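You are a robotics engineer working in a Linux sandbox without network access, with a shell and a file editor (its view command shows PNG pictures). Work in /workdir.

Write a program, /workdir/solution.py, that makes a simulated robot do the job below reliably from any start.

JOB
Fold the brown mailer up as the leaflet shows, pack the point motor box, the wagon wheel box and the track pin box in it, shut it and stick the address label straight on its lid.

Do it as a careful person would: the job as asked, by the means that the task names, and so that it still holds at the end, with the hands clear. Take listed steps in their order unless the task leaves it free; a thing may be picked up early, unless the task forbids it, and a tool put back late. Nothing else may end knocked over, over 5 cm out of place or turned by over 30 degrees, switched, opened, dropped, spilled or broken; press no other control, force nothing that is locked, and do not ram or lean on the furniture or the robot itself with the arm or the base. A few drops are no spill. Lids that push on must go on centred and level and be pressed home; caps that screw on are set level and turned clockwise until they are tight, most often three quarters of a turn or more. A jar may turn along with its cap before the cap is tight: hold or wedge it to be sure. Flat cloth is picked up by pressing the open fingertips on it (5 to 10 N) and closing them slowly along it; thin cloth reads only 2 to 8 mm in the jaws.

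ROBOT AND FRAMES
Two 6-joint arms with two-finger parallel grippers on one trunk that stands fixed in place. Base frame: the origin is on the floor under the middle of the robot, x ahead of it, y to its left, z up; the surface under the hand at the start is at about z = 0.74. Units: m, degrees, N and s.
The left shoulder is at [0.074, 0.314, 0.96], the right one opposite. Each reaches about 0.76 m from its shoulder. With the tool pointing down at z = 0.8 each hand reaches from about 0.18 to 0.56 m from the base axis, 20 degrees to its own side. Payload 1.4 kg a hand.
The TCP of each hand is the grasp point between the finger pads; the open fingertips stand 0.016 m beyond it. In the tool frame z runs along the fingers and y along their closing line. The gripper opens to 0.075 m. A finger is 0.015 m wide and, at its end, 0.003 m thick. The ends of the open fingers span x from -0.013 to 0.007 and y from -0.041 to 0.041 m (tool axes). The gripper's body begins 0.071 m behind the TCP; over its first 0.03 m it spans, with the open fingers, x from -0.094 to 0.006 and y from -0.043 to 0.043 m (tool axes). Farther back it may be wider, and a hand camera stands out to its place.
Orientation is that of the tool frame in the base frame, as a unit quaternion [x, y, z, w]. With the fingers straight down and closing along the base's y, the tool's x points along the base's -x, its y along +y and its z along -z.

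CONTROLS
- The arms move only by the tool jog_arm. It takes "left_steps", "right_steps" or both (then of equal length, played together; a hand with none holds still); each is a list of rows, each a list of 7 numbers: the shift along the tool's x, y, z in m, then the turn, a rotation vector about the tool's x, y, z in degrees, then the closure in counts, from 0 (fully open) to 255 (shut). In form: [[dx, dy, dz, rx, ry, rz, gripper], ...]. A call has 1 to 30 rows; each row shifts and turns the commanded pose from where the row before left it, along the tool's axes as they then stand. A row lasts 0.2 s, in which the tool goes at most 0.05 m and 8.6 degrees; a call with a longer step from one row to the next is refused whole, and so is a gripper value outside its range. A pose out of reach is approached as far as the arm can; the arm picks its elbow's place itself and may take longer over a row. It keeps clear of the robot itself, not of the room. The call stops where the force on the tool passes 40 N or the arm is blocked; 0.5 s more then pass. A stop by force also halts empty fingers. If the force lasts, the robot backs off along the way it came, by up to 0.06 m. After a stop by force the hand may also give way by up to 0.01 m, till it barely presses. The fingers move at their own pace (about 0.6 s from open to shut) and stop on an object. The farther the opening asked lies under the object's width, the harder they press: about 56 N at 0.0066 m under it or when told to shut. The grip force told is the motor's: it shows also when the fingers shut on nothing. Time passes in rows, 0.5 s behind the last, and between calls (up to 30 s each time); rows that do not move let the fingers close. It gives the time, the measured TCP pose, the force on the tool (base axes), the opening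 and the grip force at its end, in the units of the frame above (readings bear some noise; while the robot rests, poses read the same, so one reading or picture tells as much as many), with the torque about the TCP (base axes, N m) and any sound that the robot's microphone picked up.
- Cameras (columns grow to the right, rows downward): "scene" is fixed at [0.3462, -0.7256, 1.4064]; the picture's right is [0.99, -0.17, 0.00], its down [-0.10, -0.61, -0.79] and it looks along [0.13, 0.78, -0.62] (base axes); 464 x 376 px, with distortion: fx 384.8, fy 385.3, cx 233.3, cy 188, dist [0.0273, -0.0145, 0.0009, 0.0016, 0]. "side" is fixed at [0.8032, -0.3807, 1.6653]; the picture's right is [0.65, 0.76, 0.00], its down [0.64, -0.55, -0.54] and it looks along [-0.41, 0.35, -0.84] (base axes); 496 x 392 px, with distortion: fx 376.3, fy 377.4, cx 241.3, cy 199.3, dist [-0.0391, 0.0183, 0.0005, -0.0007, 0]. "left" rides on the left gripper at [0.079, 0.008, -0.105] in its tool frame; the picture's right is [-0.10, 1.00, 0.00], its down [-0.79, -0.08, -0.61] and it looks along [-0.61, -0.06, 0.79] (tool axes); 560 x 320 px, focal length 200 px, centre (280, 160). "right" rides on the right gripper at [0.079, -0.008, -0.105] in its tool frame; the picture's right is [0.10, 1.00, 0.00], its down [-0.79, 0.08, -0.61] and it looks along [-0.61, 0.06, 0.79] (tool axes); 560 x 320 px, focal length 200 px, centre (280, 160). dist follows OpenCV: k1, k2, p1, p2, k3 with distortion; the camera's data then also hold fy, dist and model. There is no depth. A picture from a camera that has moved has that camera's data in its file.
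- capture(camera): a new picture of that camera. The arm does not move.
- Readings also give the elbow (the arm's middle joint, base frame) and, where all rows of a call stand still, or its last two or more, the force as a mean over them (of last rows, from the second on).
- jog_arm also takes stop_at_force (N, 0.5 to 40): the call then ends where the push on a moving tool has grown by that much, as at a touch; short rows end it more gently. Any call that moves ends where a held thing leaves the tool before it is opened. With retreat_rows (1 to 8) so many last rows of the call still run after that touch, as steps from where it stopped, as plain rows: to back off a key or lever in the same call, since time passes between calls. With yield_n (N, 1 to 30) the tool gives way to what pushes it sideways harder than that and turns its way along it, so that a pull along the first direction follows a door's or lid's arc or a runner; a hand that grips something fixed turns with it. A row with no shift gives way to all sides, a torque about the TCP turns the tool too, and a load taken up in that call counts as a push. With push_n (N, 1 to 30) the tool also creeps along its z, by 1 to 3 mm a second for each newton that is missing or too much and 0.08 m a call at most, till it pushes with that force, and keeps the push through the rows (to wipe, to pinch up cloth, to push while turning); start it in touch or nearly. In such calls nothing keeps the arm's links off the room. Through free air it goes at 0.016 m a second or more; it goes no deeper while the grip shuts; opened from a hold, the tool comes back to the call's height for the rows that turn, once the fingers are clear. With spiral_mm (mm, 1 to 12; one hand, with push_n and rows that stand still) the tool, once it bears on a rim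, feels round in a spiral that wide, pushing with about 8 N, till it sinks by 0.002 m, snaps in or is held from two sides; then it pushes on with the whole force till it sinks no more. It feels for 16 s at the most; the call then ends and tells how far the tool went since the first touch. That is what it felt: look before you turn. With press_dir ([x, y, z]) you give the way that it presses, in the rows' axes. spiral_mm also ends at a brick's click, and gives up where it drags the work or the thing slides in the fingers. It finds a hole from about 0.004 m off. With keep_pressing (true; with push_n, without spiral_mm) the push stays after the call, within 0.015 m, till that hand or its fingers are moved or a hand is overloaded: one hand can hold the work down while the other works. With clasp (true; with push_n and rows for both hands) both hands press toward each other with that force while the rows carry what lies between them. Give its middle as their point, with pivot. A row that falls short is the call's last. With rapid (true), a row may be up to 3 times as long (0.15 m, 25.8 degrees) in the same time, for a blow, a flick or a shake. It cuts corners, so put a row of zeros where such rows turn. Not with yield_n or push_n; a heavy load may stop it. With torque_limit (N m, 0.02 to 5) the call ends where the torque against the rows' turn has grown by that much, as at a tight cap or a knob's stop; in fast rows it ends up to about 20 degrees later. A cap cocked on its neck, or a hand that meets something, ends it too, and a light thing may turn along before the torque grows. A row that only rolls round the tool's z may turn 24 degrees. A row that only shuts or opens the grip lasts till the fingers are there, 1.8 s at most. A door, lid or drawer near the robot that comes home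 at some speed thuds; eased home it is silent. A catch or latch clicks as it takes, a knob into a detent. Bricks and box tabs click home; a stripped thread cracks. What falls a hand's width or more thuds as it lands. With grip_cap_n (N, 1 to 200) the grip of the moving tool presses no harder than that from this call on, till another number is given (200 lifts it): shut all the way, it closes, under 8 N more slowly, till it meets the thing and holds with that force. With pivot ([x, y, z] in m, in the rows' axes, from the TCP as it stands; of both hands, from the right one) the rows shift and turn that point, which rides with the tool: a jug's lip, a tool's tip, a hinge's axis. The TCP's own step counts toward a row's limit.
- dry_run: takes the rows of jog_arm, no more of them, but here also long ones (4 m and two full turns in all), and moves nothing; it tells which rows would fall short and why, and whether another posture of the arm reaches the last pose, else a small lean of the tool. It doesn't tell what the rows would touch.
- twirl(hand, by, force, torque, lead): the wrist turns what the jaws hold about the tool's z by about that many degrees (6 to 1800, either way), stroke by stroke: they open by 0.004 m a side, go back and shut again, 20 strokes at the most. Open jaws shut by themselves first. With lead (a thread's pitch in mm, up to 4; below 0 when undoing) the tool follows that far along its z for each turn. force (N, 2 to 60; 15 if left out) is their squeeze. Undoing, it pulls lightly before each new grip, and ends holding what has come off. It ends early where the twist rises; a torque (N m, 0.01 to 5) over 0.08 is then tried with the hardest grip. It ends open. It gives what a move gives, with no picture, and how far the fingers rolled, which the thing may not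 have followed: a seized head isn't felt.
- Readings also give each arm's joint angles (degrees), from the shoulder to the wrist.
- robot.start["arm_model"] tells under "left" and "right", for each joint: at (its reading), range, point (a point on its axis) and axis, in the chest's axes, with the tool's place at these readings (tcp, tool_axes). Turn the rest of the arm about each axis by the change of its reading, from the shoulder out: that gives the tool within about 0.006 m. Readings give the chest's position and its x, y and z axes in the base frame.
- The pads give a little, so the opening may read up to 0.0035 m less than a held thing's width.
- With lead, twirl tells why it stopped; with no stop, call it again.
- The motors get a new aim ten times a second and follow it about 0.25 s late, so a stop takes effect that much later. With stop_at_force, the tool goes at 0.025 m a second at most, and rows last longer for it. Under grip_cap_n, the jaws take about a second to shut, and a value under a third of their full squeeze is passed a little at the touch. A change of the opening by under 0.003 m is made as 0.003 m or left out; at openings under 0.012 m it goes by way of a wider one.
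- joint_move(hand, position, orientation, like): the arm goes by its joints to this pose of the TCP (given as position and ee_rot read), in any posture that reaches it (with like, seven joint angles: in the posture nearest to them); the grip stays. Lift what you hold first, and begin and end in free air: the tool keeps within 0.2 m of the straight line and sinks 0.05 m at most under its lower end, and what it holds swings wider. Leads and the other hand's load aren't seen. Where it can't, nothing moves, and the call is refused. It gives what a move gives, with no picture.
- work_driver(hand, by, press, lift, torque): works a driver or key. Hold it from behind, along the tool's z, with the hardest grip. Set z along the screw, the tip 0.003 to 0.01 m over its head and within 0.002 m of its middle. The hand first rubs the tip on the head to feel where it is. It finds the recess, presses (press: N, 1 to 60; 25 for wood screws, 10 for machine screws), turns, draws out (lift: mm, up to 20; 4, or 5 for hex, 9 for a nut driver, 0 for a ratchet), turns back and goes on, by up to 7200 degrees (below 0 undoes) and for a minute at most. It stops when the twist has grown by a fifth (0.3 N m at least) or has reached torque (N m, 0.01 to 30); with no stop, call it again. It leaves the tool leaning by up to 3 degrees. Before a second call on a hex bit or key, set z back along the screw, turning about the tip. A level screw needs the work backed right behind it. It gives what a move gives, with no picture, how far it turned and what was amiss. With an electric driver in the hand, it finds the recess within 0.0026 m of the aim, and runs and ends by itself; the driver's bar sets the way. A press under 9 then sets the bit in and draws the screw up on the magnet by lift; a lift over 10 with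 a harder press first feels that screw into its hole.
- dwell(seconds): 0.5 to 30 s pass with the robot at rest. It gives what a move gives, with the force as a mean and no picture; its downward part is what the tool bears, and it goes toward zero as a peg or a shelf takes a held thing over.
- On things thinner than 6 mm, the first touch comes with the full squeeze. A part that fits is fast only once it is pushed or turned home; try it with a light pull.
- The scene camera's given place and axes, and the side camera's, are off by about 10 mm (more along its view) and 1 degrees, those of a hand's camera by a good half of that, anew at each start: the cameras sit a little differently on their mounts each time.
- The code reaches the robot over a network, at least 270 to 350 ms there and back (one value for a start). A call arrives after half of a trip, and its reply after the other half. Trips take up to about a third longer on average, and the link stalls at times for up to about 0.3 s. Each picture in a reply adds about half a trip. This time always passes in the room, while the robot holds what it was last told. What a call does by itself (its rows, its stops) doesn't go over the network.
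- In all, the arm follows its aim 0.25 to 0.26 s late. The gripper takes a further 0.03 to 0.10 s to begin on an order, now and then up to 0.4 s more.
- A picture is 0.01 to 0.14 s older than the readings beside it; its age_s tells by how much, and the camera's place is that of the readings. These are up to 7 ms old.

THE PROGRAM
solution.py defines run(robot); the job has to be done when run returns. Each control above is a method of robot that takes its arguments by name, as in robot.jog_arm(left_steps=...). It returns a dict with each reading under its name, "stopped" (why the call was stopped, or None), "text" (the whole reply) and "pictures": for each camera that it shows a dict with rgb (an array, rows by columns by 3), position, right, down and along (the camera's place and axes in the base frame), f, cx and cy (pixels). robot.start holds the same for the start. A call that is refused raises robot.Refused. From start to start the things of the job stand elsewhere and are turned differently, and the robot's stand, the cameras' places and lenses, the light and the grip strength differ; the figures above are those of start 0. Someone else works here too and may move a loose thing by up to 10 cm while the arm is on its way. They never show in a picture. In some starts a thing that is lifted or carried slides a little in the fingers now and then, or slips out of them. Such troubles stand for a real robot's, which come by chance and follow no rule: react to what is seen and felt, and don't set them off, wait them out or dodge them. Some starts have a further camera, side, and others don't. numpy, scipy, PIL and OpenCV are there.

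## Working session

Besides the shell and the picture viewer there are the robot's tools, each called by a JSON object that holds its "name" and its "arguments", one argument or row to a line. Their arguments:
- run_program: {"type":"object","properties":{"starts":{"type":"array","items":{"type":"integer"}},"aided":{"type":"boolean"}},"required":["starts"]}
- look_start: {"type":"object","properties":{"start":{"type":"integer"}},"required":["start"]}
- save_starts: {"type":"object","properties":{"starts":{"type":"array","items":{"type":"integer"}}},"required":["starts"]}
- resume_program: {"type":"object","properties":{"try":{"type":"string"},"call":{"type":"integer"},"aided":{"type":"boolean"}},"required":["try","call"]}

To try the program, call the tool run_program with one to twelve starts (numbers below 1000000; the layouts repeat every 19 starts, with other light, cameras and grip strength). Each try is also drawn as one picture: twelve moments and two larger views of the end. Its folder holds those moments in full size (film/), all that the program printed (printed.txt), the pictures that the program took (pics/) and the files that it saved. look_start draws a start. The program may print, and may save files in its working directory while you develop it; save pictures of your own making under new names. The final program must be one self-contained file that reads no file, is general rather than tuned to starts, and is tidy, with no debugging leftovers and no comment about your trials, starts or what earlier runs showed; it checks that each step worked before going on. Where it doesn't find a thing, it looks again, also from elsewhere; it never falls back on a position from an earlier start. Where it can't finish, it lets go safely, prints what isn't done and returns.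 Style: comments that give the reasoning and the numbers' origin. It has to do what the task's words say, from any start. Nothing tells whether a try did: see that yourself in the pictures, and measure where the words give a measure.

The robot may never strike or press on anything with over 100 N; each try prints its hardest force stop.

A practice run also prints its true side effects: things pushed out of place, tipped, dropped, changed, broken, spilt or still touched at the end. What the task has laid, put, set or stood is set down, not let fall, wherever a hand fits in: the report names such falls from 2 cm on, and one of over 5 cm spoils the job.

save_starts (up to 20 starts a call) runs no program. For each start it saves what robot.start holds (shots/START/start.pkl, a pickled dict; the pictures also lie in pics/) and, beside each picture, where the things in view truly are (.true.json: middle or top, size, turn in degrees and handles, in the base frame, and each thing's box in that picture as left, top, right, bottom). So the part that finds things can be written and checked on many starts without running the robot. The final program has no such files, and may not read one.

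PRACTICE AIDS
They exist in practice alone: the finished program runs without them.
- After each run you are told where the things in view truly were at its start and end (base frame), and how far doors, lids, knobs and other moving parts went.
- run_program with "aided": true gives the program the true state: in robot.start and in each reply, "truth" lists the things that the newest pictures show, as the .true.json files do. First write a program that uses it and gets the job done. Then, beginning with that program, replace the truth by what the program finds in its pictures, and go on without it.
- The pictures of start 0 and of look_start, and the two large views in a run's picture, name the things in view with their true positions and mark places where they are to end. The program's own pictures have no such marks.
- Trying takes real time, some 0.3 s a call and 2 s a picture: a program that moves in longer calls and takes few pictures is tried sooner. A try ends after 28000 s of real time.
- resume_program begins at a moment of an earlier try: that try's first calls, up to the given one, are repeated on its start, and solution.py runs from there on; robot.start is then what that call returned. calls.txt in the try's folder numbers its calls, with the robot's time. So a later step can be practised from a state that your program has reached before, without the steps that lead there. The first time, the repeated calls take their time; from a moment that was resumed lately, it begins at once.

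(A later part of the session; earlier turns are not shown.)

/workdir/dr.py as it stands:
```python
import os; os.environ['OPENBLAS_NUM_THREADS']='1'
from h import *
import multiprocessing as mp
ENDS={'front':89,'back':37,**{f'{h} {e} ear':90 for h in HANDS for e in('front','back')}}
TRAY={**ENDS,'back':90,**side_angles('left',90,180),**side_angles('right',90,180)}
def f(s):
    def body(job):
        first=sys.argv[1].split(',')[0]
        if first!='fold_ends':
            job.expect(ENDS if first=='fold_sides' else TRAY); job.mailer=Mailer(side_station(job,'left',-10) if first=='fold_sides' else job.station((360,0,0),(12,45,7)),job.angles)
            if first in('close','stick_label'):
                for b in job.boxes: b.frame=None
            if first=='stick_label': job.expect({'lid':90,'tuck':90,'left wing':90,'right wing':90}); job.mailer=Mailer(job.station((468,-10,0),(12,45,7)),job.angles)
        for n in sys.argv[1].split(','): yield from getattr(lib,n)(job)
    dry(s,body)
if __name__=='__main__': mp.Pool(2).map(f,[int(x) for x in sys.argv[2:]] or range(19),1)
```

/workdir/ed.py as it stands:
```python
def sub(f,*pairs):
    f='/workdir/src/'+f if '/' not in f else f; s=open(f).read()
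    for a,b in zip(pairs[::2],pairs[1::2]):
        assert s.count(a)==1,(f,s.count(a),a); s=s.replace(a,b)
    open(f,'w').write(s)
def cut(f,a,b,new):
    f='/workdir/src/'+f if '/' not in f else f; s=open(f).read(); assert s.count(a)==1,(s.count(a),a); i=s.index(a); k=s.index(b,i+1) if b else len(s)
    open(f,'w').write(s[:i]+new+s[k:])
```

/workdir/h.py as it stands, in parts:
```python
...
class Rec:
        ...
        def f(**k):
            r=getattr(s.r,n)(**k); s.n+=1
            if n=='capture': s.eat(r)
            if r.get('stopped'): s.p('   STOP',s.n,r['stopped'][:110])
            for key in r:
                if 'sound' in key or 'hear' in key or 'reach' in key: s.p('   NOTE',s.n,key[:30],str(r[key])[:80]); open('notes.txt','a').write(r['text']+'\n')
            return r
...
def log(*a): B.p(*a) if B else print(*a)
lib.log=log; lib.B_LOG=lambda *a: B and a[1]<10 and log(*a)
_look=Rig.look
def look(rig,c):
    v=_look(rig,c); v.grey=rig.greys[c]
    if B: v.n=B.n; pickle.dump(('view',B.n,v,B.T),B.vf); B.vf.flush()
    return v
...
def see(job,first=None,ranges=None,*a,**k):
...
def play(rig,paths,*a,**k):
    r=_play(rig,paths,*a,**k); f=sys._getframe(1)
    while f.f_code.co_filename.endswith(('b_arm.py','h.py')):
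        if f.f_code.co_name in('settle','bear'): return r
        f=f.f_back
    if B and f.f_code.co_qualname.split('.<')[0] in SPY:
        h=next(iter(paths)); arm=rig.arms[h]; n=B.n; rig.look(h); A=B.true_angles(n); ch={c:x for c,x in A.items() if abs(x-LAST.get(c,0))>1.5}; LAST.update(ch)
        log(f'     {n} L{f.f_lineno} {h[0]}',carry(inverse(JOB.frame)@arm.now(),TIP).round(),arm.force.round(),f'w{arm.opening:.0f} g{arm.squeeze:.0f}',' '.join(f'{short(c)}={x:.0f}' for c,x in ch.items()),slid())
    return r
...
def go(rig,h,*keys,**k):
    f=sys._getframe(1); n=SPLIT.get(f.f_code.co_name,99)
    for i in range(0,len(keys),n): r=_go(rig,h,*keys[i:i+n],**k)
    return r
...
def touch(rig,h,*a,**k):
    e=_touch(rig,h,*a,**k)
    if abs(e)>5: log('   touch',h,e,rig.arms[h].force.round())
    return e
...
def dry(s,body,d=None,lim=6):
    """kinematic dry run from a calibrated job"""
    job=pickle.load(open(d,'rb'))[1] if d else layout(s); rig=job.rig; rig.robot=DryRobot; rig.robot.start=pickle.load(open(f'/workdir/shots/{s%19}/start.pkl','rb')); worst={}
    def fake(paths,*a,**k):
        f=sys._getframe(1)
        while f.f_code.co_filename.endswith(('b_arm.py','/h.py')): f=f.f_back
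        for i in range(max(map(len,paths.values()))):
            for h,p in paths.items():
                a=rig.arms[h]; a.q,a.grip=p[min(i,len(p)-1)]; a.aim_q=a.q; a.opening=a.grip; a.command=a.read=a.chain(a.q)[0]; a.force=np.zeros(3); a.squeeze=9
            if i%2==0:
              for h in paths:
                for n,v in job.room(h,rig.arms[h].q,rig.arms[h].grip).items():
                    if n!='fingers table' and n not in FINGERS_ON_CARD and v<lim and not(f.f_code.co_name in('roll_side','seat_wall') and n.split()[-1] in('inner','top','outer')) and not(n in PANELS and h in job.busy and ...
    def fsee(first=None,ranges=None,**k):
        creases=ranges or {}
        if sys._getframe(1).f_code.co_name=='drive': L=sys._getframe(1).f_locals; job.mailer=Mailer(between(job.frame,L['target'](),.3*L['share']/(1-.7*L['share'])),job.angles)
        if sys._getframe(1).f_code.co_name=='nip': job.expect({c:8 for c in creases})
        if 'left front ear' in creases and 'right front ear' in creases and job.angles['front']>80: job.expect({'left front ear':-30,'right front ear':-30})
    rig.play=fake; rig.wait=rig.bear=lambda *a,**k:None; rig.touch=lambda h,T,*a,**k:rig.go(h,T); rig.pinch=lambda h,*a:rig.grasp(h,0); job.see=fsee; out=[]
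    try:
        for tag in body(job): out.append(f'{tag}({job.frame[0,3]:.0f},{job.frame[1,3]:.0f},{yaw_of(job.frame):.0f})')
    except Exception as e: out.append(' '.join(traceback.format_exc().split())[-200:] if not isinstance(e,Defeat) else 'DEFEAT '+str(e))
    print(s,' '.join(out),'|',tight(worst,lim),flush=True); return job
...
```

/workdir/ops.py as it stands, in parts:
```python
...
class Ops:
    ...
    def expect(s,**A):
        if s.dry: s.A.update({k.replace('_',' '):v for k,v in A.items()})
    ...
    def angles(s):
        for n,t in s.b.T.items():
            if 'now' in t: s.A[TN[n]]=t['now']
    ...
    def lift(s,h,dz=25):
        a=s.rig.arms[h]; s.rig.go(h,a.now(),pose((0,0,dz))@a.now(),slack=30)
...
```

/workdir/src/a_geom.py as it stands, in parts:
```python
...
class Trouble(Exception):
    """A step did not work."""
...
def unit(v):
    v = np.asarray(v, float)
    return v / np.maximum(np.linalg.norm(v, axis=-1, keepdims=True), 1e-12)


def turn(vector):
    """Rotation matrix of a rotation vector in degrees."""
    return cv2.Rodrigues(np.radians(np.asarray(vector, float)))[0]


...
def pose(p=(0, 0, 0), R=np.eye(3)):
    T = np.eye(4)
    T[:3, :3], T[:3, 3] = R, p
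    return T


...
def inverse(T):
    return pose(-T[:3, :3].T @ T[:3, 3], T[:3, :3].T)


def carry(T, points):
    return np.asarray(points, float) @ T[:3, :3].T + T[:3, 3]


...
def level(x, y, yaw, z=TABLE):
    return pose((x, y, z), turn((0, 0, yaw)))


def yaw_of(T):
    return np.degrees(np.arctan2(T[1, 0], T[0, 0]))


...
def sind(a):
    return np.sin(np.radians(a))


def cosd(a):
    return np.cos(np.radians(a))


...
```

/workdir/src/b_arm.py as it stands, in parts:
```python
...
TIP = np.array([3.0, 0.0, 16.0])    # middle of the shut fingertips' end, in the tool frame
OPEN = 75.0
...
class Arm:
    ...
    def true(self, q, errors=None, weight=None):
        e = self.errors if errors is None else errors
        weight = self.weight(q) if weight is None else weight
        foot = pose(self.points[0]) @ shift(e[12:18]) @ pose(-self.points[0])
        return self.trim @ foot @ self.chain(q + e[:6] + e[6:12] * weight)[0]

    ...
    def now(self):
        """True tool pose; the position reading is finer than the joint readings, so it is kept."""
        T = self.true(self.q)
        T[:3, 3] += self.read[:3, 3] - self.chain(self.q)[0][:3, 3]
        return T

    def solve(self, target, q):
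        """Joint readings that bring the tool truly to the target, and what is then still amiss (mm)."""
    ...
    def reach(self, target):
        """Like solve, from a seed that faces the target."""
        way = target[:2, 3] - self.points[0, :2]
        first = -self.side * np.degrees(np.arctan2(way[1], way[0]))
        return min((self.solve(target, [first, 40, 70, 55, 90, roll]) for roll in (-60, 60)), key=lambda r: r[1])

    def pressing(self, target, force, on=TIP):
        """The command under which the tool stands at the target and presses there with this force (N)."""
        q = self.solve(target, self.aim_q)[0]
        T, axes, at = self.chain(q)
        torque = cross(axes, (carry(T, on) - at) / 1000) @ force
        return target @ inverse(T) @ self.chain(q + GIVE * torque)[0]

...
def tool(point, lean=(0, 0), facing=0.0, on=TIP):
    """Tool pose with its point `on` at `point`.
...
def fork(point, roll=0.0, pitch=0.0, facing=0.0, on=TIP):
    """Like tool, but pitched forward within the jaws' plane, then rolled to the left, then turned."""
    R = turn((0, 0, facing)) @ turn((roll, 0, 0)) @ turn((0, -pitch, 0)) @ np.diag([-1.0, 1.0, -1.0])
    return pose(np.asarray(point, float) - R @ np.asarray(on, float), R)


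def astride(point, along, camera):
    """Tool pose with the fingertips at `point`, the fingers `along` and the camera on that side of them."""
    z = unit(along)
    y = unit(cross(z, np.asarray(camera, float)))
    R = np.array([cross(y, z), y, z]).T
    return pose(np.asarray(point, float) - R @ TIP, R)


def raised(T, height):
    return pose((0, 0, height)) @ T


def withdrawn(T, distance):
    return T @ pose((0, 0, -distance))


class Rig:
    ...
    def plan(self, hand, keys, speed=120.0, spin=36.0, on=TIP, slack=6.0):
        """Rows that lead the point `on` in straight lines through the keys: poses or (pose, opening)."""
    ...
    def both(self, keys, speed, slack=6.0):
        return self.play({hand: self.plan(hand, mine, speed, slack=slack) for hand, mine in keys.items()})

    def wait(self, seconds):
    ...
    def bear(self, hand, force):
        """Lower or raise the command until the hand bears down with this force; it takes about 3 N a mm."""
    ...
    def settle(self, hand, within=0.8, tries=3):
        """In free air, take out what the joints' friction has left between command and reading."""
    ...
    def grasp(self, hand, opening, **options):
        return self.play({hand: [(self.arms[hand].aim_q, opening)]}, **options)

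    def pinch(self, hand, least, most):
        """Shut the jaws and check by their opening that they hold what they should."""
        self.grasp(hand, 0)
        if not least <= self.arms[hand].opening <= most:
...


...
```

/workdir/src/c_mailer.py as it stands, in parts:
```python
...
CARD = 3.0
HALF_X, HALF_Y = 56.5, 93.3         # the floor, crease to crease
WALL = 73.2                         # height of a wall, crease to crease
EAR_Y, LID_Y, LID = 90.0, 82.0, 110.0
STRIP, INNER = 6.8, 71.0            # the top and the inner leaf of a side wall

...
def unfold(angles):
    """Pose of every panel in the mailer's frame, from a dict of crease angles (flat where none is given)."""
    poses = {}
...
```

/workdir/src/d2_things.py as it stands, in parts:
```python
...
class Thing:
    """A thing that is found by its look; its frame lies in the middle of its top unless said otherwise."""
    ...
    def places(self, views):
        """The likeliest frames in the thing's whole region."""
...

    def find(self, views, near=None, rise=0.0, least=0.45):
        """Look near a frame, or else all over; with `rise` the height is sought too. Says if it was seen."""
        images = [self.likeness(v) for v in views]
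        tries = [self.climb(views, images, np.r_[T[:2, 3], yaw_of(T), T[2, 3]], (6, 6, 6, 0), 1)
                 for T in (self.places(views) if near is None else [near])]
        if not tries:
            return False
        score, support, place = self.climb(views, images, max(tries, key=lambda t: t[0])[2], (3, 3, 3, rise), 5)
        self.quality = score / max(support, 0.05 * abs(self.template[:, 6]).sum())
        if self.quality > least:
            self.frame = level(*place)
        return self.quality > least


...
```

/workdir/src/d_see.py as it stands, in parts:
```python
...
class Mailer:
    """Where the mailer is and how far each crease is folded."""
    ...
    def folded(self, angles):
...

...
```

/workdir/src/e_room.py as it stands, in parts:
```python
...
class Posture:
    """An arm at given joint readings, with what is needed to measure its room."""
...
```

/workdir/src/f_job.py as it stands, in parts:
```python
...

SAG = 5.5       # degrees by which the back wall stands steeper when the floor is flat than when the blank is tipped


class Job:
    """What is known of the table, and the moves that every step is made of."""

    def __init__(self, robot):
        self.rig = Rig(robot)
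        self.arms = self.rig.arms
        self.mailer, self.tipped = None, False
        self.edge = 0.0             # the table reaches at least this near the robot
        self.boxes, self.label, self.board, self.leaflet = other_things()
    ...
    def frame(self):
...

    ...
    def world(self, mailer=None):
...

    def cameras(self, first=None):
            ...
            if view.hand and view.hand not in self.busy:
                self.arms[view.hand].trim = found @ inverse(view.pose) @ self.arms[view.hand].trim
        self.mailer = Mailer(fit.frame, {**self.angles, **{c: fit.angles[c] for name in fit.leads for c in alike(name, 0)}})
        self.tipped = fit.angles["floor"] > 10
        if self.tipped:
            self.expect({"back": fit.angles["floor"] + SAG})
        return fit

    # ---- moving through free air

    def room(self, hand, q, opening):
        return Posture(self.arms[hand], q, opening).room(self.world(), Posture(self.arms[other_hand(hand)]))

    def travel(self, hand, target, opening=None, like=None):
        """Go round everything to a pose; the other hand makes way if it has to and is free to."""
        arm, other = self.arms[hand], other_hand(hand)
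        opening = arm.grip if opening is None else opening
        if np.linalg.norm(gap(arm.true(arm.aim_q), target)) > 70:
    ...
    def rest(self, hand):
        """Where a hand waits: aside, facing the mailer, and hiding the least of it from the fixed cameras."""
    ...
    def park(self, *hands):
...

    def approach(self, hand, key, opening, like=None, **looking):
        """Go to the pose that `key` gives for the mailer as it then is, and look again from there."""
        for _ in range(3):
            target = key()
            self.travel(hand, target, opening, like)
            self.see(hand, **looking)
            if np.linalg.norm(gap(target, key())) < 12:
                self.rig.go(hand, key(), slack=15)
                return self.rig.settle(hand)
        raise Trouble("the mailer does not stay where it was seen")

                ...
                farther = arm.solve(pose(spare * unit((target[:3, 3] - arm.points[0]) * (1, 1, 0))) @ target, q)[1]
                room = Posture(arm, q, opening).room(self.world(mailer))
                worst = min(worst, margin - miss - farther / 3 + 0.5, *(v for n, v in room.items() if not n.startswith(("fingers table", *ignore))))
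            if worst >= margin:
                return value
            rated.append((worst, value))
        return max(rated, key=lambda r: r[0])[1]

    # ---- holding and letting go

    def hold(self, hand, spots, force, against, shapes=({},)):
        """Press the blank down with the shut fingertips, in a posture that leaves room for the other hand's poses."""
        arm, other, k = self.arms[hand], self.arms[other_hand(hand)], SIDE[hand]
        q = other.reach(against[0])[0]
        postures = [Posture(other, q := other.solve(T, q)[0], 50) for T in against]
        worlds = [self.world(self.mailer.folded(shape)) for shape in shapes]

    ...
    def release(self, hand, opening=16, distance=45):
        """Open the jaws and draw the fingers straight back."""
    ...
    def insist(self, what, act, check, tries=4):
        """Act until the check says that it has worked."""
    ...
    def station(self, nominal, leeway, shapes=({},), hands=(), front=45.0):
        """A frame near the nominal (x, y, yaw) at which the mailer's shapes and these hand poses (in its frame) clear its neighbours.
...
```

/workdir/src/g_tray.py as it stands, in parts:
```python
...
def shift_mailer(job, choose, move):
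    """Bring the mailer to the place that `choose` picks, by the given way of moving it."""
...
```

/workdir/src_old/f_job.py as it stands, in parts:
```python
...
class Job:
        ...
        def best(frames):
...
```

```bash
cd /workdir; cat > src/i_pack.py <<'EOF'


# ---------------------------------------------------------------- packing

CORNER = np.array([8.0, 0.0, 16.0])     # the fingertip's lowest corner when the hand is pitched forward


def box_grips(job, box, base):
    """Ways to carry a box, the plainest first: (pick pose on the box's top, pose in the mailer, width between the jaws).

    The fingers end 2.5 mm above the box's underside, so that it can be set on a wider one.
    """
    length, width, height = box.size
    sides = [(a, length, width) for a in (0, 180)] + [(a, width, length) for a in (90, 270) if length < OPEN - 12]

    @cache
    def laid(pitch, along, across):
        grips = [(fork((off, 0, 2.5), 0, pitch, 0, CORNER), level(min(48.5 - along / 2, 18), 0, facing, base))
                 for facing in (0, -12) for off in (0, 10, 20, -10) if abs(off) < along / 2 - 9]
        return max(((job.rating("left", [(job.frame @ raised(place @ grip, up), job.mailer) for up in (0, 90 - base)], across + 12,
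                                tuple("fingers " + n for n in ("floor", *(b.name for b in job.boxes))), 6), grip, place)
                    for grip, place in grips), key=lambda r: r[0])

    # Jaws that close askew turn the light box straight; that serves where the arm is at full stretch.
    for skew, (yaw, along, across), pitch in product((0, 14, -14, 26, -26), sides, (34, 40, 28, 46, 20)):
        room, grip, place = laid(pitch, along, across)
        if not skew or across < 55:
            yield room, level(0, 0, yaw + skew, -height) @ grip, place, grip, across, min(across + 22 + abs(skew) // 3, OPEN)


def take_box(job, box, base):
    """Pick a box up; returns its place in the mailer and the hand's pose on its underside."""
    rig, arm = job.rig, job.arms["left"]
    for _ in range(3):
        before, rated = box.frame, []
        for room, key, *rest in box_grips(job, box, base):
            if not rated or room > max(r[0] for r in rated):
                keys = [(raised(box.frame @ key, up), job.mailer) for up in (0, 55)]
                rated.append((min(room, job.rating("left", keys, rest[-1], ("fingers board", "fingers " + box.name), 6)), key, *rest))
                if rated[-1][0] >= 6:
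                    break
        room, key, place, grip, across, opening = max(rated, key=lambda r: r[0])
        B_LOG("    grip", round(room), box.name, yaw_of(key) - 180, key[2, 2], across)
        job.approach("left", lambda: raised(box.frame @ key, 55), opening, thing=box)
        if np.linalg.norm(gap(before, box.frame)) < 25:
            break
    rig.go("left", raised(box.frame @ key, 20), slack=12)
    rig.settle("left")
    job.spot(box, "left")
    rig.go("left", raised(box.frame @ key, 7), speed=50, slack=12)
    rig.settle("left")
    under = raised(box.frame @ key, -2.5)       # the open fingertips feel what the box lies on
    rig.touch("left", under, CORNER, 5)
    rig.go("left", box.frame @ key, speed=25, slack=12)
    rig.pinch("left", across - 5, across + 3)
    return place, grip, across


def put_box(job, box, place, grip, across):
    rig, arm, height = job.rig, job.arms["left"], box.size[2]
    turned = level(0, 0, 0 if across == box.size[1] else 90, height)
    arm.load, box.frame = (box.solid, inverse(grip) @ turned), None
    rig.go("left", raised(arm.true(arm.aim_q), 45), slack=20)
    job.approach("left", lambda: raised(job.frame @ place @ grip, 95 - place[2, 3]), 0)
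    if arm.opening < across - 5:
        raise Trouble("it has slipped out of the fingers")
    # It may have slid in the fingers; the hand's camera shows by how much.
    held = arm.now() @ arm.load[1]
    if box.find([rig.look("left")], held, rise=2, half_turn=True):
        B_LOG("    slid", 0, gap(held, box.frame)[[0, 1, 2, 5]], box.quality)
        grip = grip @ inverse(arm.now()) @ pose(np.clip(held[:3, 3] - box.frame[:3, 3], -15, 15)) @ arm.now()
    box.frame = None
    for up, speed in ((86 - place[2, 3], 120), (12, 120), (-1, 30)):
        rig.go("left", raised(job.frame @ place @ grip, up), speed=speed)
        if up > 0:
            rig.settle("left")
    arm.load, box.frame = None, job.frame @ place @ turned
    rig.grasp("left", min(across + 12, OPEN))
    rig.go("left", raised(job.frame @ place @ grip, 90 - place[2, 3]))


def pack_box(job, box, base):
    def act():
        job.spot(box, "left", fixed=True)
        put_box(job, box, *take_box(job, box, base))

    def check():
        job.approach("left", lambda: job.frame @ tool((-20, 45, 150), (10, -10), -75), OPEN)
        job.spot(box, "left")
        return (abs(carry(inverse(job.frame), box.frame[:3, 3]) - (0, 0, 35)) < (40, 70, 30)).all()

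    job.insist(f"packing the {box.name}", act, check)
    job.boxes.remove(box)


def pack(job):
    """The hand is too wide to lay the boxes side by side; stacked, the largest lowest, they stay 20 mm under the lid."""
    job.park("right")
    shift_mailer(job, lambda: job.station((440, -10, 0), (20, 40, 5)), move_tray)
    base = CARD
    for box in job.boxes[:]:
        pack_box(job, box, base)
        base += box.size[2]
        yield box.name.split()[1]
EOF
cat > e1.py <<'EOF'
from ed import *
cut('f_job.py','    def approach(self','    # ---- holding and letting go','''    def approach(self, hand, key, opening, like=None, thing=None, **looking):
        """Go to the pose that `key` gives for the mailer, or the thing, as it then is, and look again from there."""
        for _ in range(3):
            target = key()
            self.travel(hand, target, opening, like)
            if thing:
                self.spot(thing, hand)
            else:
                self.see(hand, **looking)
            if np.linalg.norm(gap(target, key())) < 12:
                self.rig.go(hand, key(), slack=15)
                return self.rig.settle(hand)
        raise Trouble("it does not stay where it was seen")

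    def rating(self, hand, keys, opening, ignore=(), enough=8.0, spare=12.0):
        """The least room, up to enough, that a hand has at these (pose, mailer); it counts against them if they are barely in reach."""
        arm = self.arms[hand]
        worst, q = enough, arm.reach(keys[0][0])[0]
        for target, mailer in keys:
            q, miss = arm.solve(target, q)
            farther = arm.solve(pose(spare * unit((target[:3, 3] - arm.points[0]) * (1, 1, 0))) @ target, q)[1]
            room = Posture(arm, q, opening).room(self.world(mailer))
            worst = min(worst, enough - miss - farther / 3 + 0.5, *(v for n, v in room.items() if not n.startswith(("fingers table", *ignore))))
        return worst

    def feasible(self, hand, options, opening, ignore=(), enough=8.0, spare=12.0):
        """The first of the options (value, keys) that has enough room, else the best."""
        rated = []
        for value, keys in options:
            rated.append((self.rating(hand, keys, opening, ignore, enough, spare), value))
            if rated[-1][0] >= enough:
                break
        return max(rated, key=lambda r: r[0])[1]

''')
sub('f_job.py','''    # ---- moving through free air
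''','''    def spot(self, thing, hand, fixed=False):
        """Find a thing where it was, else anywhere; if need be, the hands go to look from other places."""
        views = [self.rig.look(camera) for camera in (self.rig.fixed if fixed else [hand])]
        if thing.frame is not None and thing.find(views, thing.frame, rise=0 if fixed else 2):
            return
        views = [self.rig.look(camera) for camera in self.cameras()]
        for spy, target in [(None, None)] + [(h, tool((x, y * SIDE[h], 920), (15, 0), facing * SIDE[h]))
                                              for h in (hand, other_hand(hand)) for x, y, facing in LOOKOUTS]:
            if spy and spy not in self.busy:
                q, miss = self.arms[spy].reach(target)
                if miss > 10 or min(self.room(spy, q, OPEN).values()) < 15:
                    continue
                self.travel(spy, target, OPEN)
                views = [self.rig.look(camera) for camera in (spy, *self.rig.fixed)]
            if thing.find(views):
                return
        raise Trouble(f"the {thing.name} is nowhere to be seen")

    # ---- moving through free air
''','''class Job:''','''LOOKOUTS = ((420, 330, 0), (340, 200, -50), (330, 400, 50), (520, 250, -60), (400, 60, -75), (330, 120, -120))


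class Job:''','''SAG = 5.5       # degrees by which the back wall stands steeper when the floor is flat than when the blank is tipped


''','''SAG = 5.5       # degrees by which the back wall stands steeper when the floor is flat than when the blank is tipped
''')
sub('d2_things.py','''    def find(self, views, near=None, rise=0.0, least=0.45):''','''    def find(self, views, near=None, rise=0.0, least=0.45):''',
'''for T in (self.places(views) if near is None else [near])]''','''for T in (self.places(views) if near is None else [near, near @ level(0, 0, 180, 0)])]''')
sub('i_pack.py',', half_turn=True','')
sub('/workdir/h.py',"job.see=fsee;","job.see=fsee; job.spot=lambda *a,**k:None; rig.look=lambda c:None; Thing.find=lambda *a,**k:False;",
"rig.pinch=lambda h,*a:rig.grasp(h,0)","rig.pinch=lambda h,a,b:rig.grasp(h,a+5 if a>20 else 0)",
"lib.B_LOG=lambda *a: B and a[1]<10 and log(*a)","lib.B_LOG=lambda *a: (B or 'grip' in a[0]) and a[1]<(10 if B else 6) and log(*a)",
"a.opening=a.grip;","a.opening=a.opening if a.load else a.grip;")
EOF
python3 e1.py; timeout 570 python3 dr.py pack 2>&1 | cut -c1-250
```

```text
0 motor(440,-10,0) wheel(440,-10,0) pin(440,-10,0) | take_box:l:f:board=-1 take_box:l:f:point motor box=-0 take_box:l:f:wagon wheel box=-0 take_box:l:f:track pin box=-0 put_box:l:f:wagon wheel box=6 put_box:l:f:track pin box=6 put_box:l:f:point motor
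    grip -1 wagon wheel box -334.0 -0.882947592858927 45
1 motor(440,-10,0) wheel(440,-10,0) pin(440,-10,0) | take_box:l:f:wagon wheel box=-8 take_box:l:f:board=-1 take_box:l:stand=-1 put_box:l:stand=-1 Job.travel:l:stand=-1 Job.approach:l:stand=-1 take_box:l:f:track pin box=-0 take_box:l:f:point motor box
2 motor(440,-10,0) wheel(440,-10,0) pin(440,-10,0) | take_box:l:f:board=-1 take_box:l:f:track pin box=-0 take_box:l:f:wagon wheel box=-0 take_box:l:f:point motor box=-0 put_box:l:f:wagon wheel box=6 put_box:l:f:track pin box=6 put_box:l:f:point motor
3 motor(440,-10,0) wheel(440,-10,0) pin(440,-10,0) | take_box:l:f:board=-1 take_box:l:f:track pin box=-0 take_box:l:f:wagon wheel box=-0 take_box:l:f:point motor box=-0 put_box:l:f:wagon wheel box=6 put_box:l:f:track pin box=6 put_box:l:f:point motor
5 motor(440,-10,0) wheel(440,-10,0) pin(440,-10,0) | take_box:l:f:board=-1 take_box:l:f:point motor box=-0 take_box:l:f:wagon wheel box=-0 take_box:l:f:track pin box=-0 put_box:l:f:wagon wheel box=6 put_box:l:f:track pin box=6 put_box:l:f:point motor
4 motor(440,-10,0) wheel(440,-10,0) pin(440,-10,0) | take_box:l:f:point motor box=-7 take_box:l:f:board=-1 take_box:l:f:wagon wheel box=-0 take_box:l:f:track pin box=-0 put_box:l:f:point motor box=6 put_box:l:f:wagon wheel box=6 put_box:l:f:track pin
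7 motor(440,-10,0) wheel(440,-10,0) pin(440,-10,0) | take_box:l:f:board=-1 take_box:l:f:point motor box=-0 take_box:l:f:wagon wheel box=-0 take_box:l:f:track pin box=-0 put_box:l:f:wagon wheel box=6 put_box:l:f:track pin box=6 put_box:l:f:point motor
6 motor(440,-10,0) wheel(440,-10,0) pin(440,-10,0) | take_box:l:f:board=-1 take_box:l:f:point motor box=-0 take_box:l:f:wagon wheel box=-0 take_box:l:f:track pin box=-0 put_box:l:f:wagon wheel box=6 put_box:l:f:track pin box=6 put_box:l:f:point motor
8 motor(440,-10,0) wheel(440,-10,0) pin(440,-10,0) | take_box:l:f:board=-1 take_box:l:f:wagon wheel box=-0 take_box:l:f:track pin box=-0 take_box:l:f:point motor box=-0 put_box:l:f:wagon wheel box=6 put_box:l:f:track pin box=6 put_box:l:f:point motor
9 motor(440,-10,0) wheel(440,-10,0) pin(440,-10,0) | take_box:l:f:board=-1 take_box:l:f:track pin box=-0 take_box:l:f:wagon wheel box=-0 take_box:l:f:point motor box=-0 put_box:l:f:wagon wheel box=6 put_box:l:f:track pin box=6 put_box:l:f:point motor
11 motor(440,-10,0) wheel(440,-10,0) pin(440,-10,0) | take_box:l:f:board=-1 take_box:l:f:track pin box=-0 take_box:l:f:wagon wheel box=-0 take_box:l:f:point motor box=-0 put_box:l:f:wagon wheel box=6 put_box:l:f:track pin box=6 put_box:l:f:point moto
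    grip -1 track pin box -90.00000000000001 -0.6946583704589973 60
10 motor(440,-10,0) wheel(440,-10,0) pin(440,-10,0) | take_box:l:f:wagon wheel box=-3 take_box:l:f:board=-1 take_box:l:f:track pin box=-1 take_box:l:f:point motor box=-0 put_box:l:f:track pin box=6 put_box:l:f:wagon wheel box=6 put_box:l:f:point moto
13 motor(440,-10,0) wheel(440,-10,0) pin(440,-10,0) | take_box:l:f:board=-1 take_box:l:f:point motor box=-0 take_box:l:f:wagon wheel box=-0 take_box:l:f:track pin box=-0 put_box:l:f:wagon wheel box=6 put_box:l:f:track pin box=6 put_box:l:f:point moto
12 motor(440,-10,0) wheel(440,-10,0) pin(440,-10,0) | take_box:l:f:wagon wheel box=-4 take_box:l:f:board=-1 take_box:l:f:point motor box=-0 take_box:l:f:track pin box=-0 put_box:l:f:wagon wheel box=6 put_box:l:f:track pin box=6 put_box:l:f:point moto
14 motor(440,-10,0) wheel(440,-10,0) pin(440,-10,0) | take_box:l:f:board=-1 take_box:l:f:point motor box=-0 take_box:l:f:track pin box=-0 take_box:l:f:wagon wheel box=-0 put_box:l:f:wagon wheel box=6 put_box:l:f:track pin box=6 put_box:l:f:point moto
    grip -2 point motor box 0.0 -0.6946583704589973 50
15 motor(440,-10,0) wheel(440,-10,0) pin(440,-10,0) | take_box:l:stand=-2 take_box:l:f:board=-1 take_box:l:f:point motor box=-0 take_box:l:f:wagon wheel box=-0 take_box:l:f:track pin box=-0 Job.travel:l:stand=1 Job.approach:l:stand=1 put_box:l:f:poin
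16 motor(440,-10,0) wheel(440,-10,0) pin(440,-10,0) | take_box:l:f:board=-1 take_box:l:f:track pin box=-0 take_box:l:f:wagon wheel box=-0 take_box:l:f:point motor box=-0 put_box:l:f:wagon wheel box=6 put_box:l:f:track pin box=6 put_box:l:f:point moto
17 motor(440,-10,0) wheel(440,-10,0) pin(440,-10,0) | take_box:l:f:board=-1 take_box:l:f:point motor box=-0 take_box:l:f:wagon wheel box=-0 take_box:l:f:track pin box=-0 put_box:l:f:wagon wheel box=6 put_box:l:f:track pin box=6 put_box:l:f:point moto
18 motor(440,-10,0) wheel(440,-10,0) pin(440,-10,0) | take_box:l:f:board=-1 take_box:l:f:point motor box=-0 take_box:l:f:wagon wheel box=-0 take_box:l:f:track pin box=-0 put_box:l:f:wagon wheel box=6 put_box:l:f:track pin box=6 put_box:l:f:point moto
```

```bash
cd /workdir; grep -n "def W" -A3 ops.py | cut -c1-200; cat > src/j_close.py <<'EOF'


# ---------------------------------------------------------------- closing

LID_X = HALF_X + WALL               # the lid's crease on the flat blank
TUCK_X = LID_X + LID
WINGS = [hand + " wing" for hand in HANDS]


def wing_key(job, hand, lid, wing):
    """On a wing from its tip and slightly from outside; this one grip serves to turn both wing and lid."""
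    k = SIDE[hand]
    panel = job.mailer.folded({"lid": lid, hand + " wing": wing}).panel(hand + " wing")
    return panel @ astride((LID_X + 62, k * (LID_Y + 43), CARD / 2), (-cosd(33), -k * sind(33), 0), (-sind(33), k * cosd(33), 0))


def fold_wings(job):
    """Turn both wings in and lower the lid until they stand inside the side walls, which then hold them."""
    rig = job.rig

    def key(hand, lid=None, wing=None):
        return wing_key(job, hand, job.angles["lid"] if lid is None else lid, job.angles[hand + " wing"] if wing is None else wing)

    def sweep(lid, wing):
        ends = [(job.angles["lid"], lid)] + [(job.angles[name], job.angles[name] if wing is None else wing) for name in WINGS]
        steps = np.linspace(*np.transpose(ends), 2 + int(np.ptp(ends, axis=1).max() / 5))[1:]
        rig.both({hand: [key(hand, step[0], step[1 + i]) for step in steps] for i, hand in enumerate(HANDS)}, 120, 15)
        job.expect(dict(zip(("lid", *WINGS), steps[-1])))

    def act():
        shift_mailer(job, lambda: closing_station(job), move_tray)
        for hand in HANDS:
            job.approach(hand, lambda: withdrawn(key(hand), 45), 30, ranges={"lid": job.angles["lid"] + np.array([-8, 8])})
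            job.busy.add(hand)
        rig.both({hand: [key(hand)] for hand in HANDS}, 80)
        for hand in HANDS:
            rig.pinch(hand, 0.8, 4.5)
        if job.angles["lid"] < 12:
            sweep(62, None)         # so that the lid will rest at some 30 degrees, and keep the wings in
        sweep(10, None)
        sweep(10, 90.5)
        sweep(44, 90.3)
        rig.play({hand: [(arm.aim_q, 24)] for hand, arm in job.arms.items()}, may_stop=True)
        rig.both({hand: [withdrawn(key(hand), 45)] for hand in HANDS}, 80, 15)
        job.busy.clear()
        job.expect({"lid": 31, **dict.fromkeys(WINGS, 87)})

    def check():
        job.see("left", {"lid": (-8, 60), **dict.fromkeys(WINGS, (-4, 96))}, least=3, doubt=3)
        return min(job.angles[name] for name in WINGS) > 76 and job.angles["lid"] > 20

    job.insist("turning the wings in", act, check)


def tuck_key(job, lid, tuck):
    """On the tuck flap from its left edge, so that the last joint turns it."""
    return job.mailer.folded({"lid": lid, "tuck": tuck}).panel("tuck") @ astride((TUCK_X + 44, 62, CARD / 2), (0, -1, 0), (1, 0, 0))


def crease_tuck(job):
    """Bend the tuck flap until it stands at about 50 degrees; a right fingertip keeps the lid from giving way."""
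    rig = job.rig

    def prop(back):
        point = carry(unfold({**job.angles, "lid": job.angles["lid"] + 1})["lid"], (LID_X + 30, -35, -back))
        return job.frame @ tool(point, (0, 30), 90, CORNER + (0, 2, 0))

    def beside():
        """The wrist does not turn as far back as the flap stands; the closing jaws gather it in."""
        keys = [tuck_key(job, job.angles["lid"], tuck) for tuck in (job.angles["tuck"], max(job.angles["tuck"], 14))]
        return pose(keys[0][:3, 3], keys[1][:3, :3])

    def act():
        job.approach("right", lambda: prop(20), 0)
        rig.go("right", prop(0), speed=40)
        rig.settle("right")
        job.busy.add("right")
        tuck = max(job.angles["tuck"], 14)
        job.approach("left", lambda: withdrawn(beside(), 40), 40, like=(10, 50, 110, -50, 10, 110),
                     ranges={name: job.angles[name] + np.array([-8, 8]) for name in ("lid", "tuck")}, doubt=3)
        rig.go("left", beside(), (tuck_key(job, job.angles["lid"] + 2, tuck), 10), speed=60, slack=20)
        rig.pinch("left", 0.8, 4.5)
        job.expect({"lid": 41, "tuck": 54})
        rig.go("left", *(tuck_key(job, 41, a) for a in (*np.linspace(tuck, 98, 7)[1:], 84, 70, 54)), speed=70, slack=20)
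        job.release("left", 25, 40)
        rig.go("right", prop(30))
        job.busy.clear()
        job.expect({"lid": 39, "tuck": 52})

    def check():
        job.see("left", {"lid": (20, 70), "tuck": (-10, 90)}, least=2)
        return job.angles["tuck"] > 38 and job.angles["lid"] < 53

    job.insist("creasing the tuck flap", act, check)


def vee_key(job, lid, tuck, lean=None, opening=None):
    """The left hand's open fingertips on the outside of lid and tuck flap: closing, they bend the flap and leave the lid be.

    With lean and opening given, only the fingertip on the lid is kept in place.
    """
    panels = unfold({"back": 90, "lid": lid, "tuck": tuck})
    on_tuck, on_lid = carry(panels["tuck"], (TUCK_X + 48, 20, 0)), carry(panels["lid"], (TUCK_X - 36, 20, 0))
    point, finger = (on_tuck, -1) if lean is None else (on_lid, 1)
    if lean is None:
        span, normal = on_lid - on_tuck, panels["lid"][:3, 2]
        lean = max(0, np.degrees(np.arctan2(span[2], span[0])))
        opening = np.clip(span @ normal / (normal @ (cosd(lean), 0, sind(lean))), 0 if tuck > 70 else 58, OPEN)
    R = turn((0, -lean, 0)) @ fork((0, 0, 0), 0, 25, -90)[:3, :3]
    return job.frame @ pose(point - R @ (CORNER + (0, finger * opening / 2, 0)), R), opening


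def tuck_in(job):
    """Bend the tuck flap to 120 degrees, at which its tip passes inside the front wall, and lower the lid.

    The light mailer slides back under this push until it meets a right fingertip, whose place then tells where it is.
    """
    rig, arm, stop = job.rig, job.arms["left"], job.arms["right"]

    def behind(frame, back, z=64):
        return frame @ pose((HALF_X + 4 + back, -22, z), turn((0, 10, 0))) @ fork((0, 0, 0), 0, 52, 90, CORNER)

    def push(way, force):
        keys = [vee_key(job, *step) for step in way]
        job.expect(dict(zip(("lid", "tuck"), way[-1])))
        rig.both({"left": [(arm.pressing(T, frame[:3, :3] @ (force, 0, -1.5)), opening) for T, opening in keys],
                  "right": [stop.pressing(behind(frame, 0), -0.6 * force * frame[:3, 0])]}, 50, 15)
        for _ in range(2):
            slid = (carry(stop.now(), CORNER) - carry(behind(frame, 0), CORNER)) @ frame[:3, 0]
            job.mailer = Mailer(frame @ pose((slid, 0, 0)), job.angles)
            miss = carry(vee_key(job, *way[-1])[0], TIP) - carry(arm.now(), TIP)
            if np.linalg.norm(miss) > 1.5:
                rig.go("left", pose(miss) @ arm.true(arm.aim_q), speed=30, slack=15)

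    job.approach("right", lambda: behind(job.frame, 10, 90), 0)
    rig.go("right", behind(job.frame, 10), behind(job.frame, 0), speed=50)
    rig.settle("right")
    job.busy.add("right")
    lid, tuck = job.angles["lid"], job.angles["tuck"]
    job.approach("left", lambda: vee_key(job, lid - 1, tuck - 15)[0], vee_key(job, lid - 1, tuck - 15)[1])
    frame, lid = job.frame, max(lid, 41)
    push([(lid, tuck), (lid + 0.5, (tuck + 80) / 2), (max(lid, 43), 80)], 1.5)
    push([(max(lid, 44), 95), (max(lid, 45), 108)], 2)
    push([(max(lid, 46), 120)], 2)
    push([(max(lid, 52), 119), (56, 118), (60, 116)], 2)
    rig.both({"left": [vee_key(job, 61, 115, 28, 58), vee_key(job, 63, 115, 12, OPEN)], "right": [behind(frame, 10)]}, 50)
    job.expect({"lid": 63, "tuck": 105})
    job.busy = {"left"}
    rig.go("right", withdrawn(behind(frame, 15), 70), slack=30)
    job.park("right")
    rig.go("left", *(vee_key(job, a, 90, np.interp(a, (63, 90), (12, 0)), OPEN) for a in (70, 77, 84, 90)), speed=50)
    job.expect({"lid": 86, "tuck": 90})
    job.lift("left")


def press_lid(job):
    """The flap's friction holds the lid wherever it is left, so its front edge is pressed down onto the walls."""
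    def key(z):
        return job.frame @ tool((-38, 0, z), (12, -12))

    job.approach("left", lambda: key(110), 0)
    job.rig.go("left", key(TOP + 8), key(TOP), speed=40)
    job.rig.bear("left", 10)
    job.expect({"lid": 91})
    job.lift("left")


def closing_station(job):
    """Far enough out for the hands to lie level beside the lid, and near enough to reach behind it."""
    return job.station((468, -10, 0), (5, 12, 2))


def close(job):
    def act():
        if job.angles["lid"] < 75 and not (job.angles["tuck"] > 38 and job.angles["lid"] < 53):
            crease_tuck(job)
        if job.angles["lid"] < 75:
            tuck_in(job)
        press_lid(job)

    def check():
        job.see("left", {"lid": (25, 94), "tuck": (20, 110)}, least=2)
        return job.angles["lid"] > 88 and job.angles["tuck"] > 80

    fold_wings(job)
    yield "wings"
    crease_tuck(job)
    yield "tuck"
    job.insist("shutting the lid", act, check)
    job.expect({"lid": 91, "tuck": 90})
    yield "shut"
EOF
cat > src/k_label.py <<'EOF'


# ---------------------------------------------------------------- the label

GRIP_X = -31.0      # where the fingertips take the label, from its middle: 9 mm in from its free end


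def label_key(frame, x, z, grip):
    """The right hand with its fingertips at (x, z) of a label's frame, diving steeply and skewed in the jaws' plane."""
    dive, skew, camera = grip
    return frame @ pose((x, 0, z), turn((0, dive, 0)) @ turn((0, 0, skew))) @ astride((0, 0, 0), (1, 0, 0), (0, camera, 0))


def label_place(job):
    """As on the leaflet: upright, a little right of the lid's middle."""
    return job.frame @ level(0, -20, 0, TOP)


def peel_label(job):
    rig, label = job.rig, job.label
    job.spot(label, "right", fixed=True)

    def room(grip):
        return min(job.rating("right", [(label_key(frame, x, z, grip), job.mailer) for x, z in way], opening,
                              ("fingers label", *FINGERS_ON_CARD), 6, 8)
                   for frame, way, opening in ((label.frame, ((-60, 5), (GRIP_X, 0), (-70, 80)), 20),
                                               (label_place(job), ((-15, 60), (GRIP_X, 6), (-70, 20)), 6)))

    grip = max(((dive, skew, camera) for skew in (0, 12, -12, 24, -24) for dive in (45, 52, 38) for camera in (-1, 1)), key=room)
    B_LOG("    grip", round(room(grip)) - 9 * (grip != (45, 0, -1)), grip)
    job.approach("right", lambda: label_key(label.frame, -60, 5, grip), 20, thing=label)
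    job.spot(label, "right")
    rig.go("right", label_key(label.frame, -50, 0, grip))
    rig.settle("right")
    rig.go("right", label_key(label.frame, GRIP_X, 0, grip), speed=40)
    rig.settle("right")
    rig.grasp("right", 0)
    rig.go("right", *(label_key(label.frame, x, z, grip) for x, z in ((GRIP_X - 4, 12), (-48, 35), (-72, 80))), speed=40)
    return grip


def lay_label(job, grip):
    """The hanging far end touches first; the rest is laid down after it, and held while the fingers slide off the glue."""
    rig = job.rig

    def key(x, z):
        return label_key(label_place(job), GRIP_X + x, z, grip)

    def holder(z):
        return label_place(job) @ tool((25, 0, z), (-5, -35), -90)

    job.approach("right", lambda: key(0, 80), 0)
    job.busy.add("right")
    rig.go("right", key(15, 55), speed=40)
    rig.settle("right")
    rig.go("right", *(key(x, z) for x, z in ((15, 42), (10, 30), (4, 16), (0, 6))), speed=40)
    job.approach("left", lambda: holder(25), 0)
    rig.touch("left", holder(0), force=8)
    rig.grasp("right", 6, may_stop=True)
    rig.go("right", key(-9, 5), key(-21, 5), speed=20)
    rig.go("right", key(-43, 20), speed=40)
    job.busy.clear()
    job.lift("left")


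def smooth_label(job):
    """Press it on from the end that sticks to the end that is free; the fingers do not slide, which would ruck it."""
    def key(x, z):
        return label_place(job) @ tool((x, 0, z), (10, -15))

    job.approach("left", lambda: key(30, 20), 40)
    for x in (30, 15, 0, -15, -30):
        job.rig.go("left", key(x, 16), key(x, 1), job.arms["left"].pressing(key(x, 0), -8 * UP), speed=50)
        job.rig.go("left", key(x, 16))


def stick_label(job):
    grip = peel_label(job)
    yield "peeled"
    lay_label(job, grip)
    yield "laid"
    smooth_label(job)
    job.park()
    yield "stuck"
EOF
cat > e1.py <<'EOF'
from ed import *
sub('c_mailer.py','STRIP, INNER','TOP = 76.0                          # height of the shut lid\'s upper face\nSTRIP, INNER')
sub('b_arm.py','''        return self.play({hand: self.plan(hand, mine, speed, slack=slack) for hand, mine in keys.items()})
''','''        """Move both hands through their keys so that they begin and end together."""
        paths = {hand: self.plan(hand, mine, speed, slack=slack) for hand, mine in keys.items()}
        count = max(map(len, paths.values()))
        return self.play({hand: [path[i * len(path) // count] for i in range(count)] for hand, path in paths.items()})
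''')
sub('i_pack.py','job.station((440, -10, 0), (20, 40, 5))','closing_station(job)')
sub('/workdir/h.py',"if n!='fingers table' and n not in FINGERS_ON_CARD and v<lim and","if n!='fingers table' and n not in FINGERS_ON_CARD and v<lim and not(f.f_code.co_name in('take_box','put_box','peel_label') and n.startswith('fingers')) and")
sub('/workdir/dr.py',"job.expect({'lid':90,'tuck':90,'left wing':90,'right wing':90}); job.mailer=Mailer(job.station((468,-10,0),(12,45,7)),job.angles)","job.expect({'lid':90,'tuck':90,'left wing':90,'right wing':90}); job.mailer=Mailer(closing_station(job),job.angles)")
EOF
python3 e1.py; timeout 570 python3 dr.py pack,close 0 1 9 10 17 18 2>&1 | cut -c1-330;  timeout 400 python3 dr.py stick_label 2>&1 | cut -c1-200
```

```text
38:    def W(s,h,T,f,on=TIP,G=None): return s.rig.arms[h].pressing(T,(s.F if G is None else G)[:3,:3]@f,on)
39-    def park(s,h,w=None): s.travel(h,tool((320,380*SIDE[h],950)),w)
40-    def postures(s,h,keys,w):
41-        a=s.rig.arms[h]; q=a.reach(keys[0])[0]; out=[]
0 motor(468,-10,0) wheel(468,-10,0) pin(468,-10,0) wings(468,-10,0) tuck(468,-10,0) shut(465,-10,0) | crease_tuck:r:tuck=-1 fold_wings:r:stand=2 crease_tuck:r:lid=2 fold_wings:l:stand=4 fold_wings:r:tuck=5 fold_wings:l:tuck=5
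    grip -1 wagon wheel box -334.0 -0.882947592858927 45
1 motor(468,-10,0) wheel(468,-10,0) pin(468,-10,0) wings(468,-10,0) tuck(468,-10,0) shut(465,-10,0) | take_box:l:stand=-1 crease_tuck:r:tuck=-1 put_box:l:stand=-1 Job.travel:l:stand=-1 Job.approach:l:stand=-1 fold_wings:r:stand=2 crease_tuck:r:lid=2 put_box:l:tuck=2 put_box:l:lid=2 Job.travel:l:tuck=2 Job.approach:l:tuck=2 fold_
9 motor(468,-10,0) wheel(468,-10,0) pin(468,-10,0) wings(468,-10,0) tuck(468,-10,0) shut(465,-10,0) | crease_tuck:r:tuck=-1 fold_wings:r:stand=2 crease_tuck:r:lid=2 fold_wings:l:stand=4 fold_wings:r:tuck=5 fold_wings:l:tuck=5
    grip -1 track pin box -90.00000000000001 -0.6946583704589973 60
10 motor(468,-10,0) wheel(468,-10,0) pin(468,-10,0) wings(468,-10,0) tuck(468,-10,0) shut(465,-10,0) | crease_tuck:r:tuck=-1 fold_wings:r:stand=2 crease_tuck:r:lid=2 fold_wings:l:stand=4 fold_wings:r:tuck=5 fold_wings:l:tuck=5
17 motor(468,-10,0) wheel(468,-10,0) pin(468,-10,0) wings(468,-10,0) tuck(468,-10,0) shut(465,-10,0) | crease_tuck:r:tuck=-1 fold_wings:r:stand=2 crease_tuck:r:lid=2 fold_wings:l:stand=4 fold_wings:r:tuck=5 fold_wings:l:tuck=5
18 motor(468,-10,0) wheel(468,-10,0) pin(468,-10,0) wings(468,-10,0) tuck(468,-10,0) shut(465,-10,0) | crease_tuck:r:tuck=-1 fold_wings:r:stand=2 crease_tuck:r:lid=2 fold_wings:l:stand=4 fold_wings:r:tuck=5 fold_wings:l:tuck=5
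1 peeled(468,-10,0) laid(468,-10,0) stuck(468,-10,0) | 
0 peeled(468,-10,0) laid(468,-10,0) stuck(468,-10,0) | 
2 peeled(468,-10,0) laid(468,-10,0) stuck(468,-10,0) | 
3 peeled(468,-10,0) laid(468,-10,0) stuck(468,-10,0) | 
4 peeled(468,-10,0) laid(468,-10,0) stuck(468,-10,0) | 
    grip -3 (38, 12, 1)
5 peeled(468,-10,0) laid(468,-10,0) stuck(468,-10,0) | 
    grip -3 (45, 24, 1)
6 peeled(468,-10,0) laid(468,-10,0) stuck(468,-10,0) | 
7 peeled(468,-10,0) laid(468,-10,0) stuck(468,-10,0) | 
8 peeled(468,-10,0) laid(468,-10,0) stuck(468,-10,0) | 
    grip -3 (38, 12, 1)
9 peeled(468,-10,0) laid(468,-10,0) stuck(468,-10,0) | 
    grip -3 (38, 12, 1)
10 peeled(468,-10,0) laid(468,-10,0) stuck(468,-10,0) | 
    grip -3 (52, 0, -1)
11 peeled(468,-10,0) laid(468,-10,0) stuck(468,-10,0) | 
    grip -3 (38, 12, 1)
12 peeled(468,-10,0) laid(468,-10,0) stuck(468,-10,0) | 
13 peeled(468,-10,0) laid(468,-10,0) stuck(468,-10,0) | 
    grip -3 (45, 24, 1)
14 peeled(468,-10,0) laid(468,-10,0) stuck(468,-10,0) | 
    grip -3 (45, 24, 1)
15 peeled(468,-10,0) laid(468,-10,0) stuck(468,-10,0) | 
16 peeled(468,-10,0) laid(468,-10,0) stuck(468,-10,0) | Job.travel:r:f:label=6
17 peeled(468,-10,0) laid(468,-10,0) stuck(468,-10,0) | 
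18 peeled(468,-10,0) laid(468,-10,0) stuck(468,-10,0) | 
```

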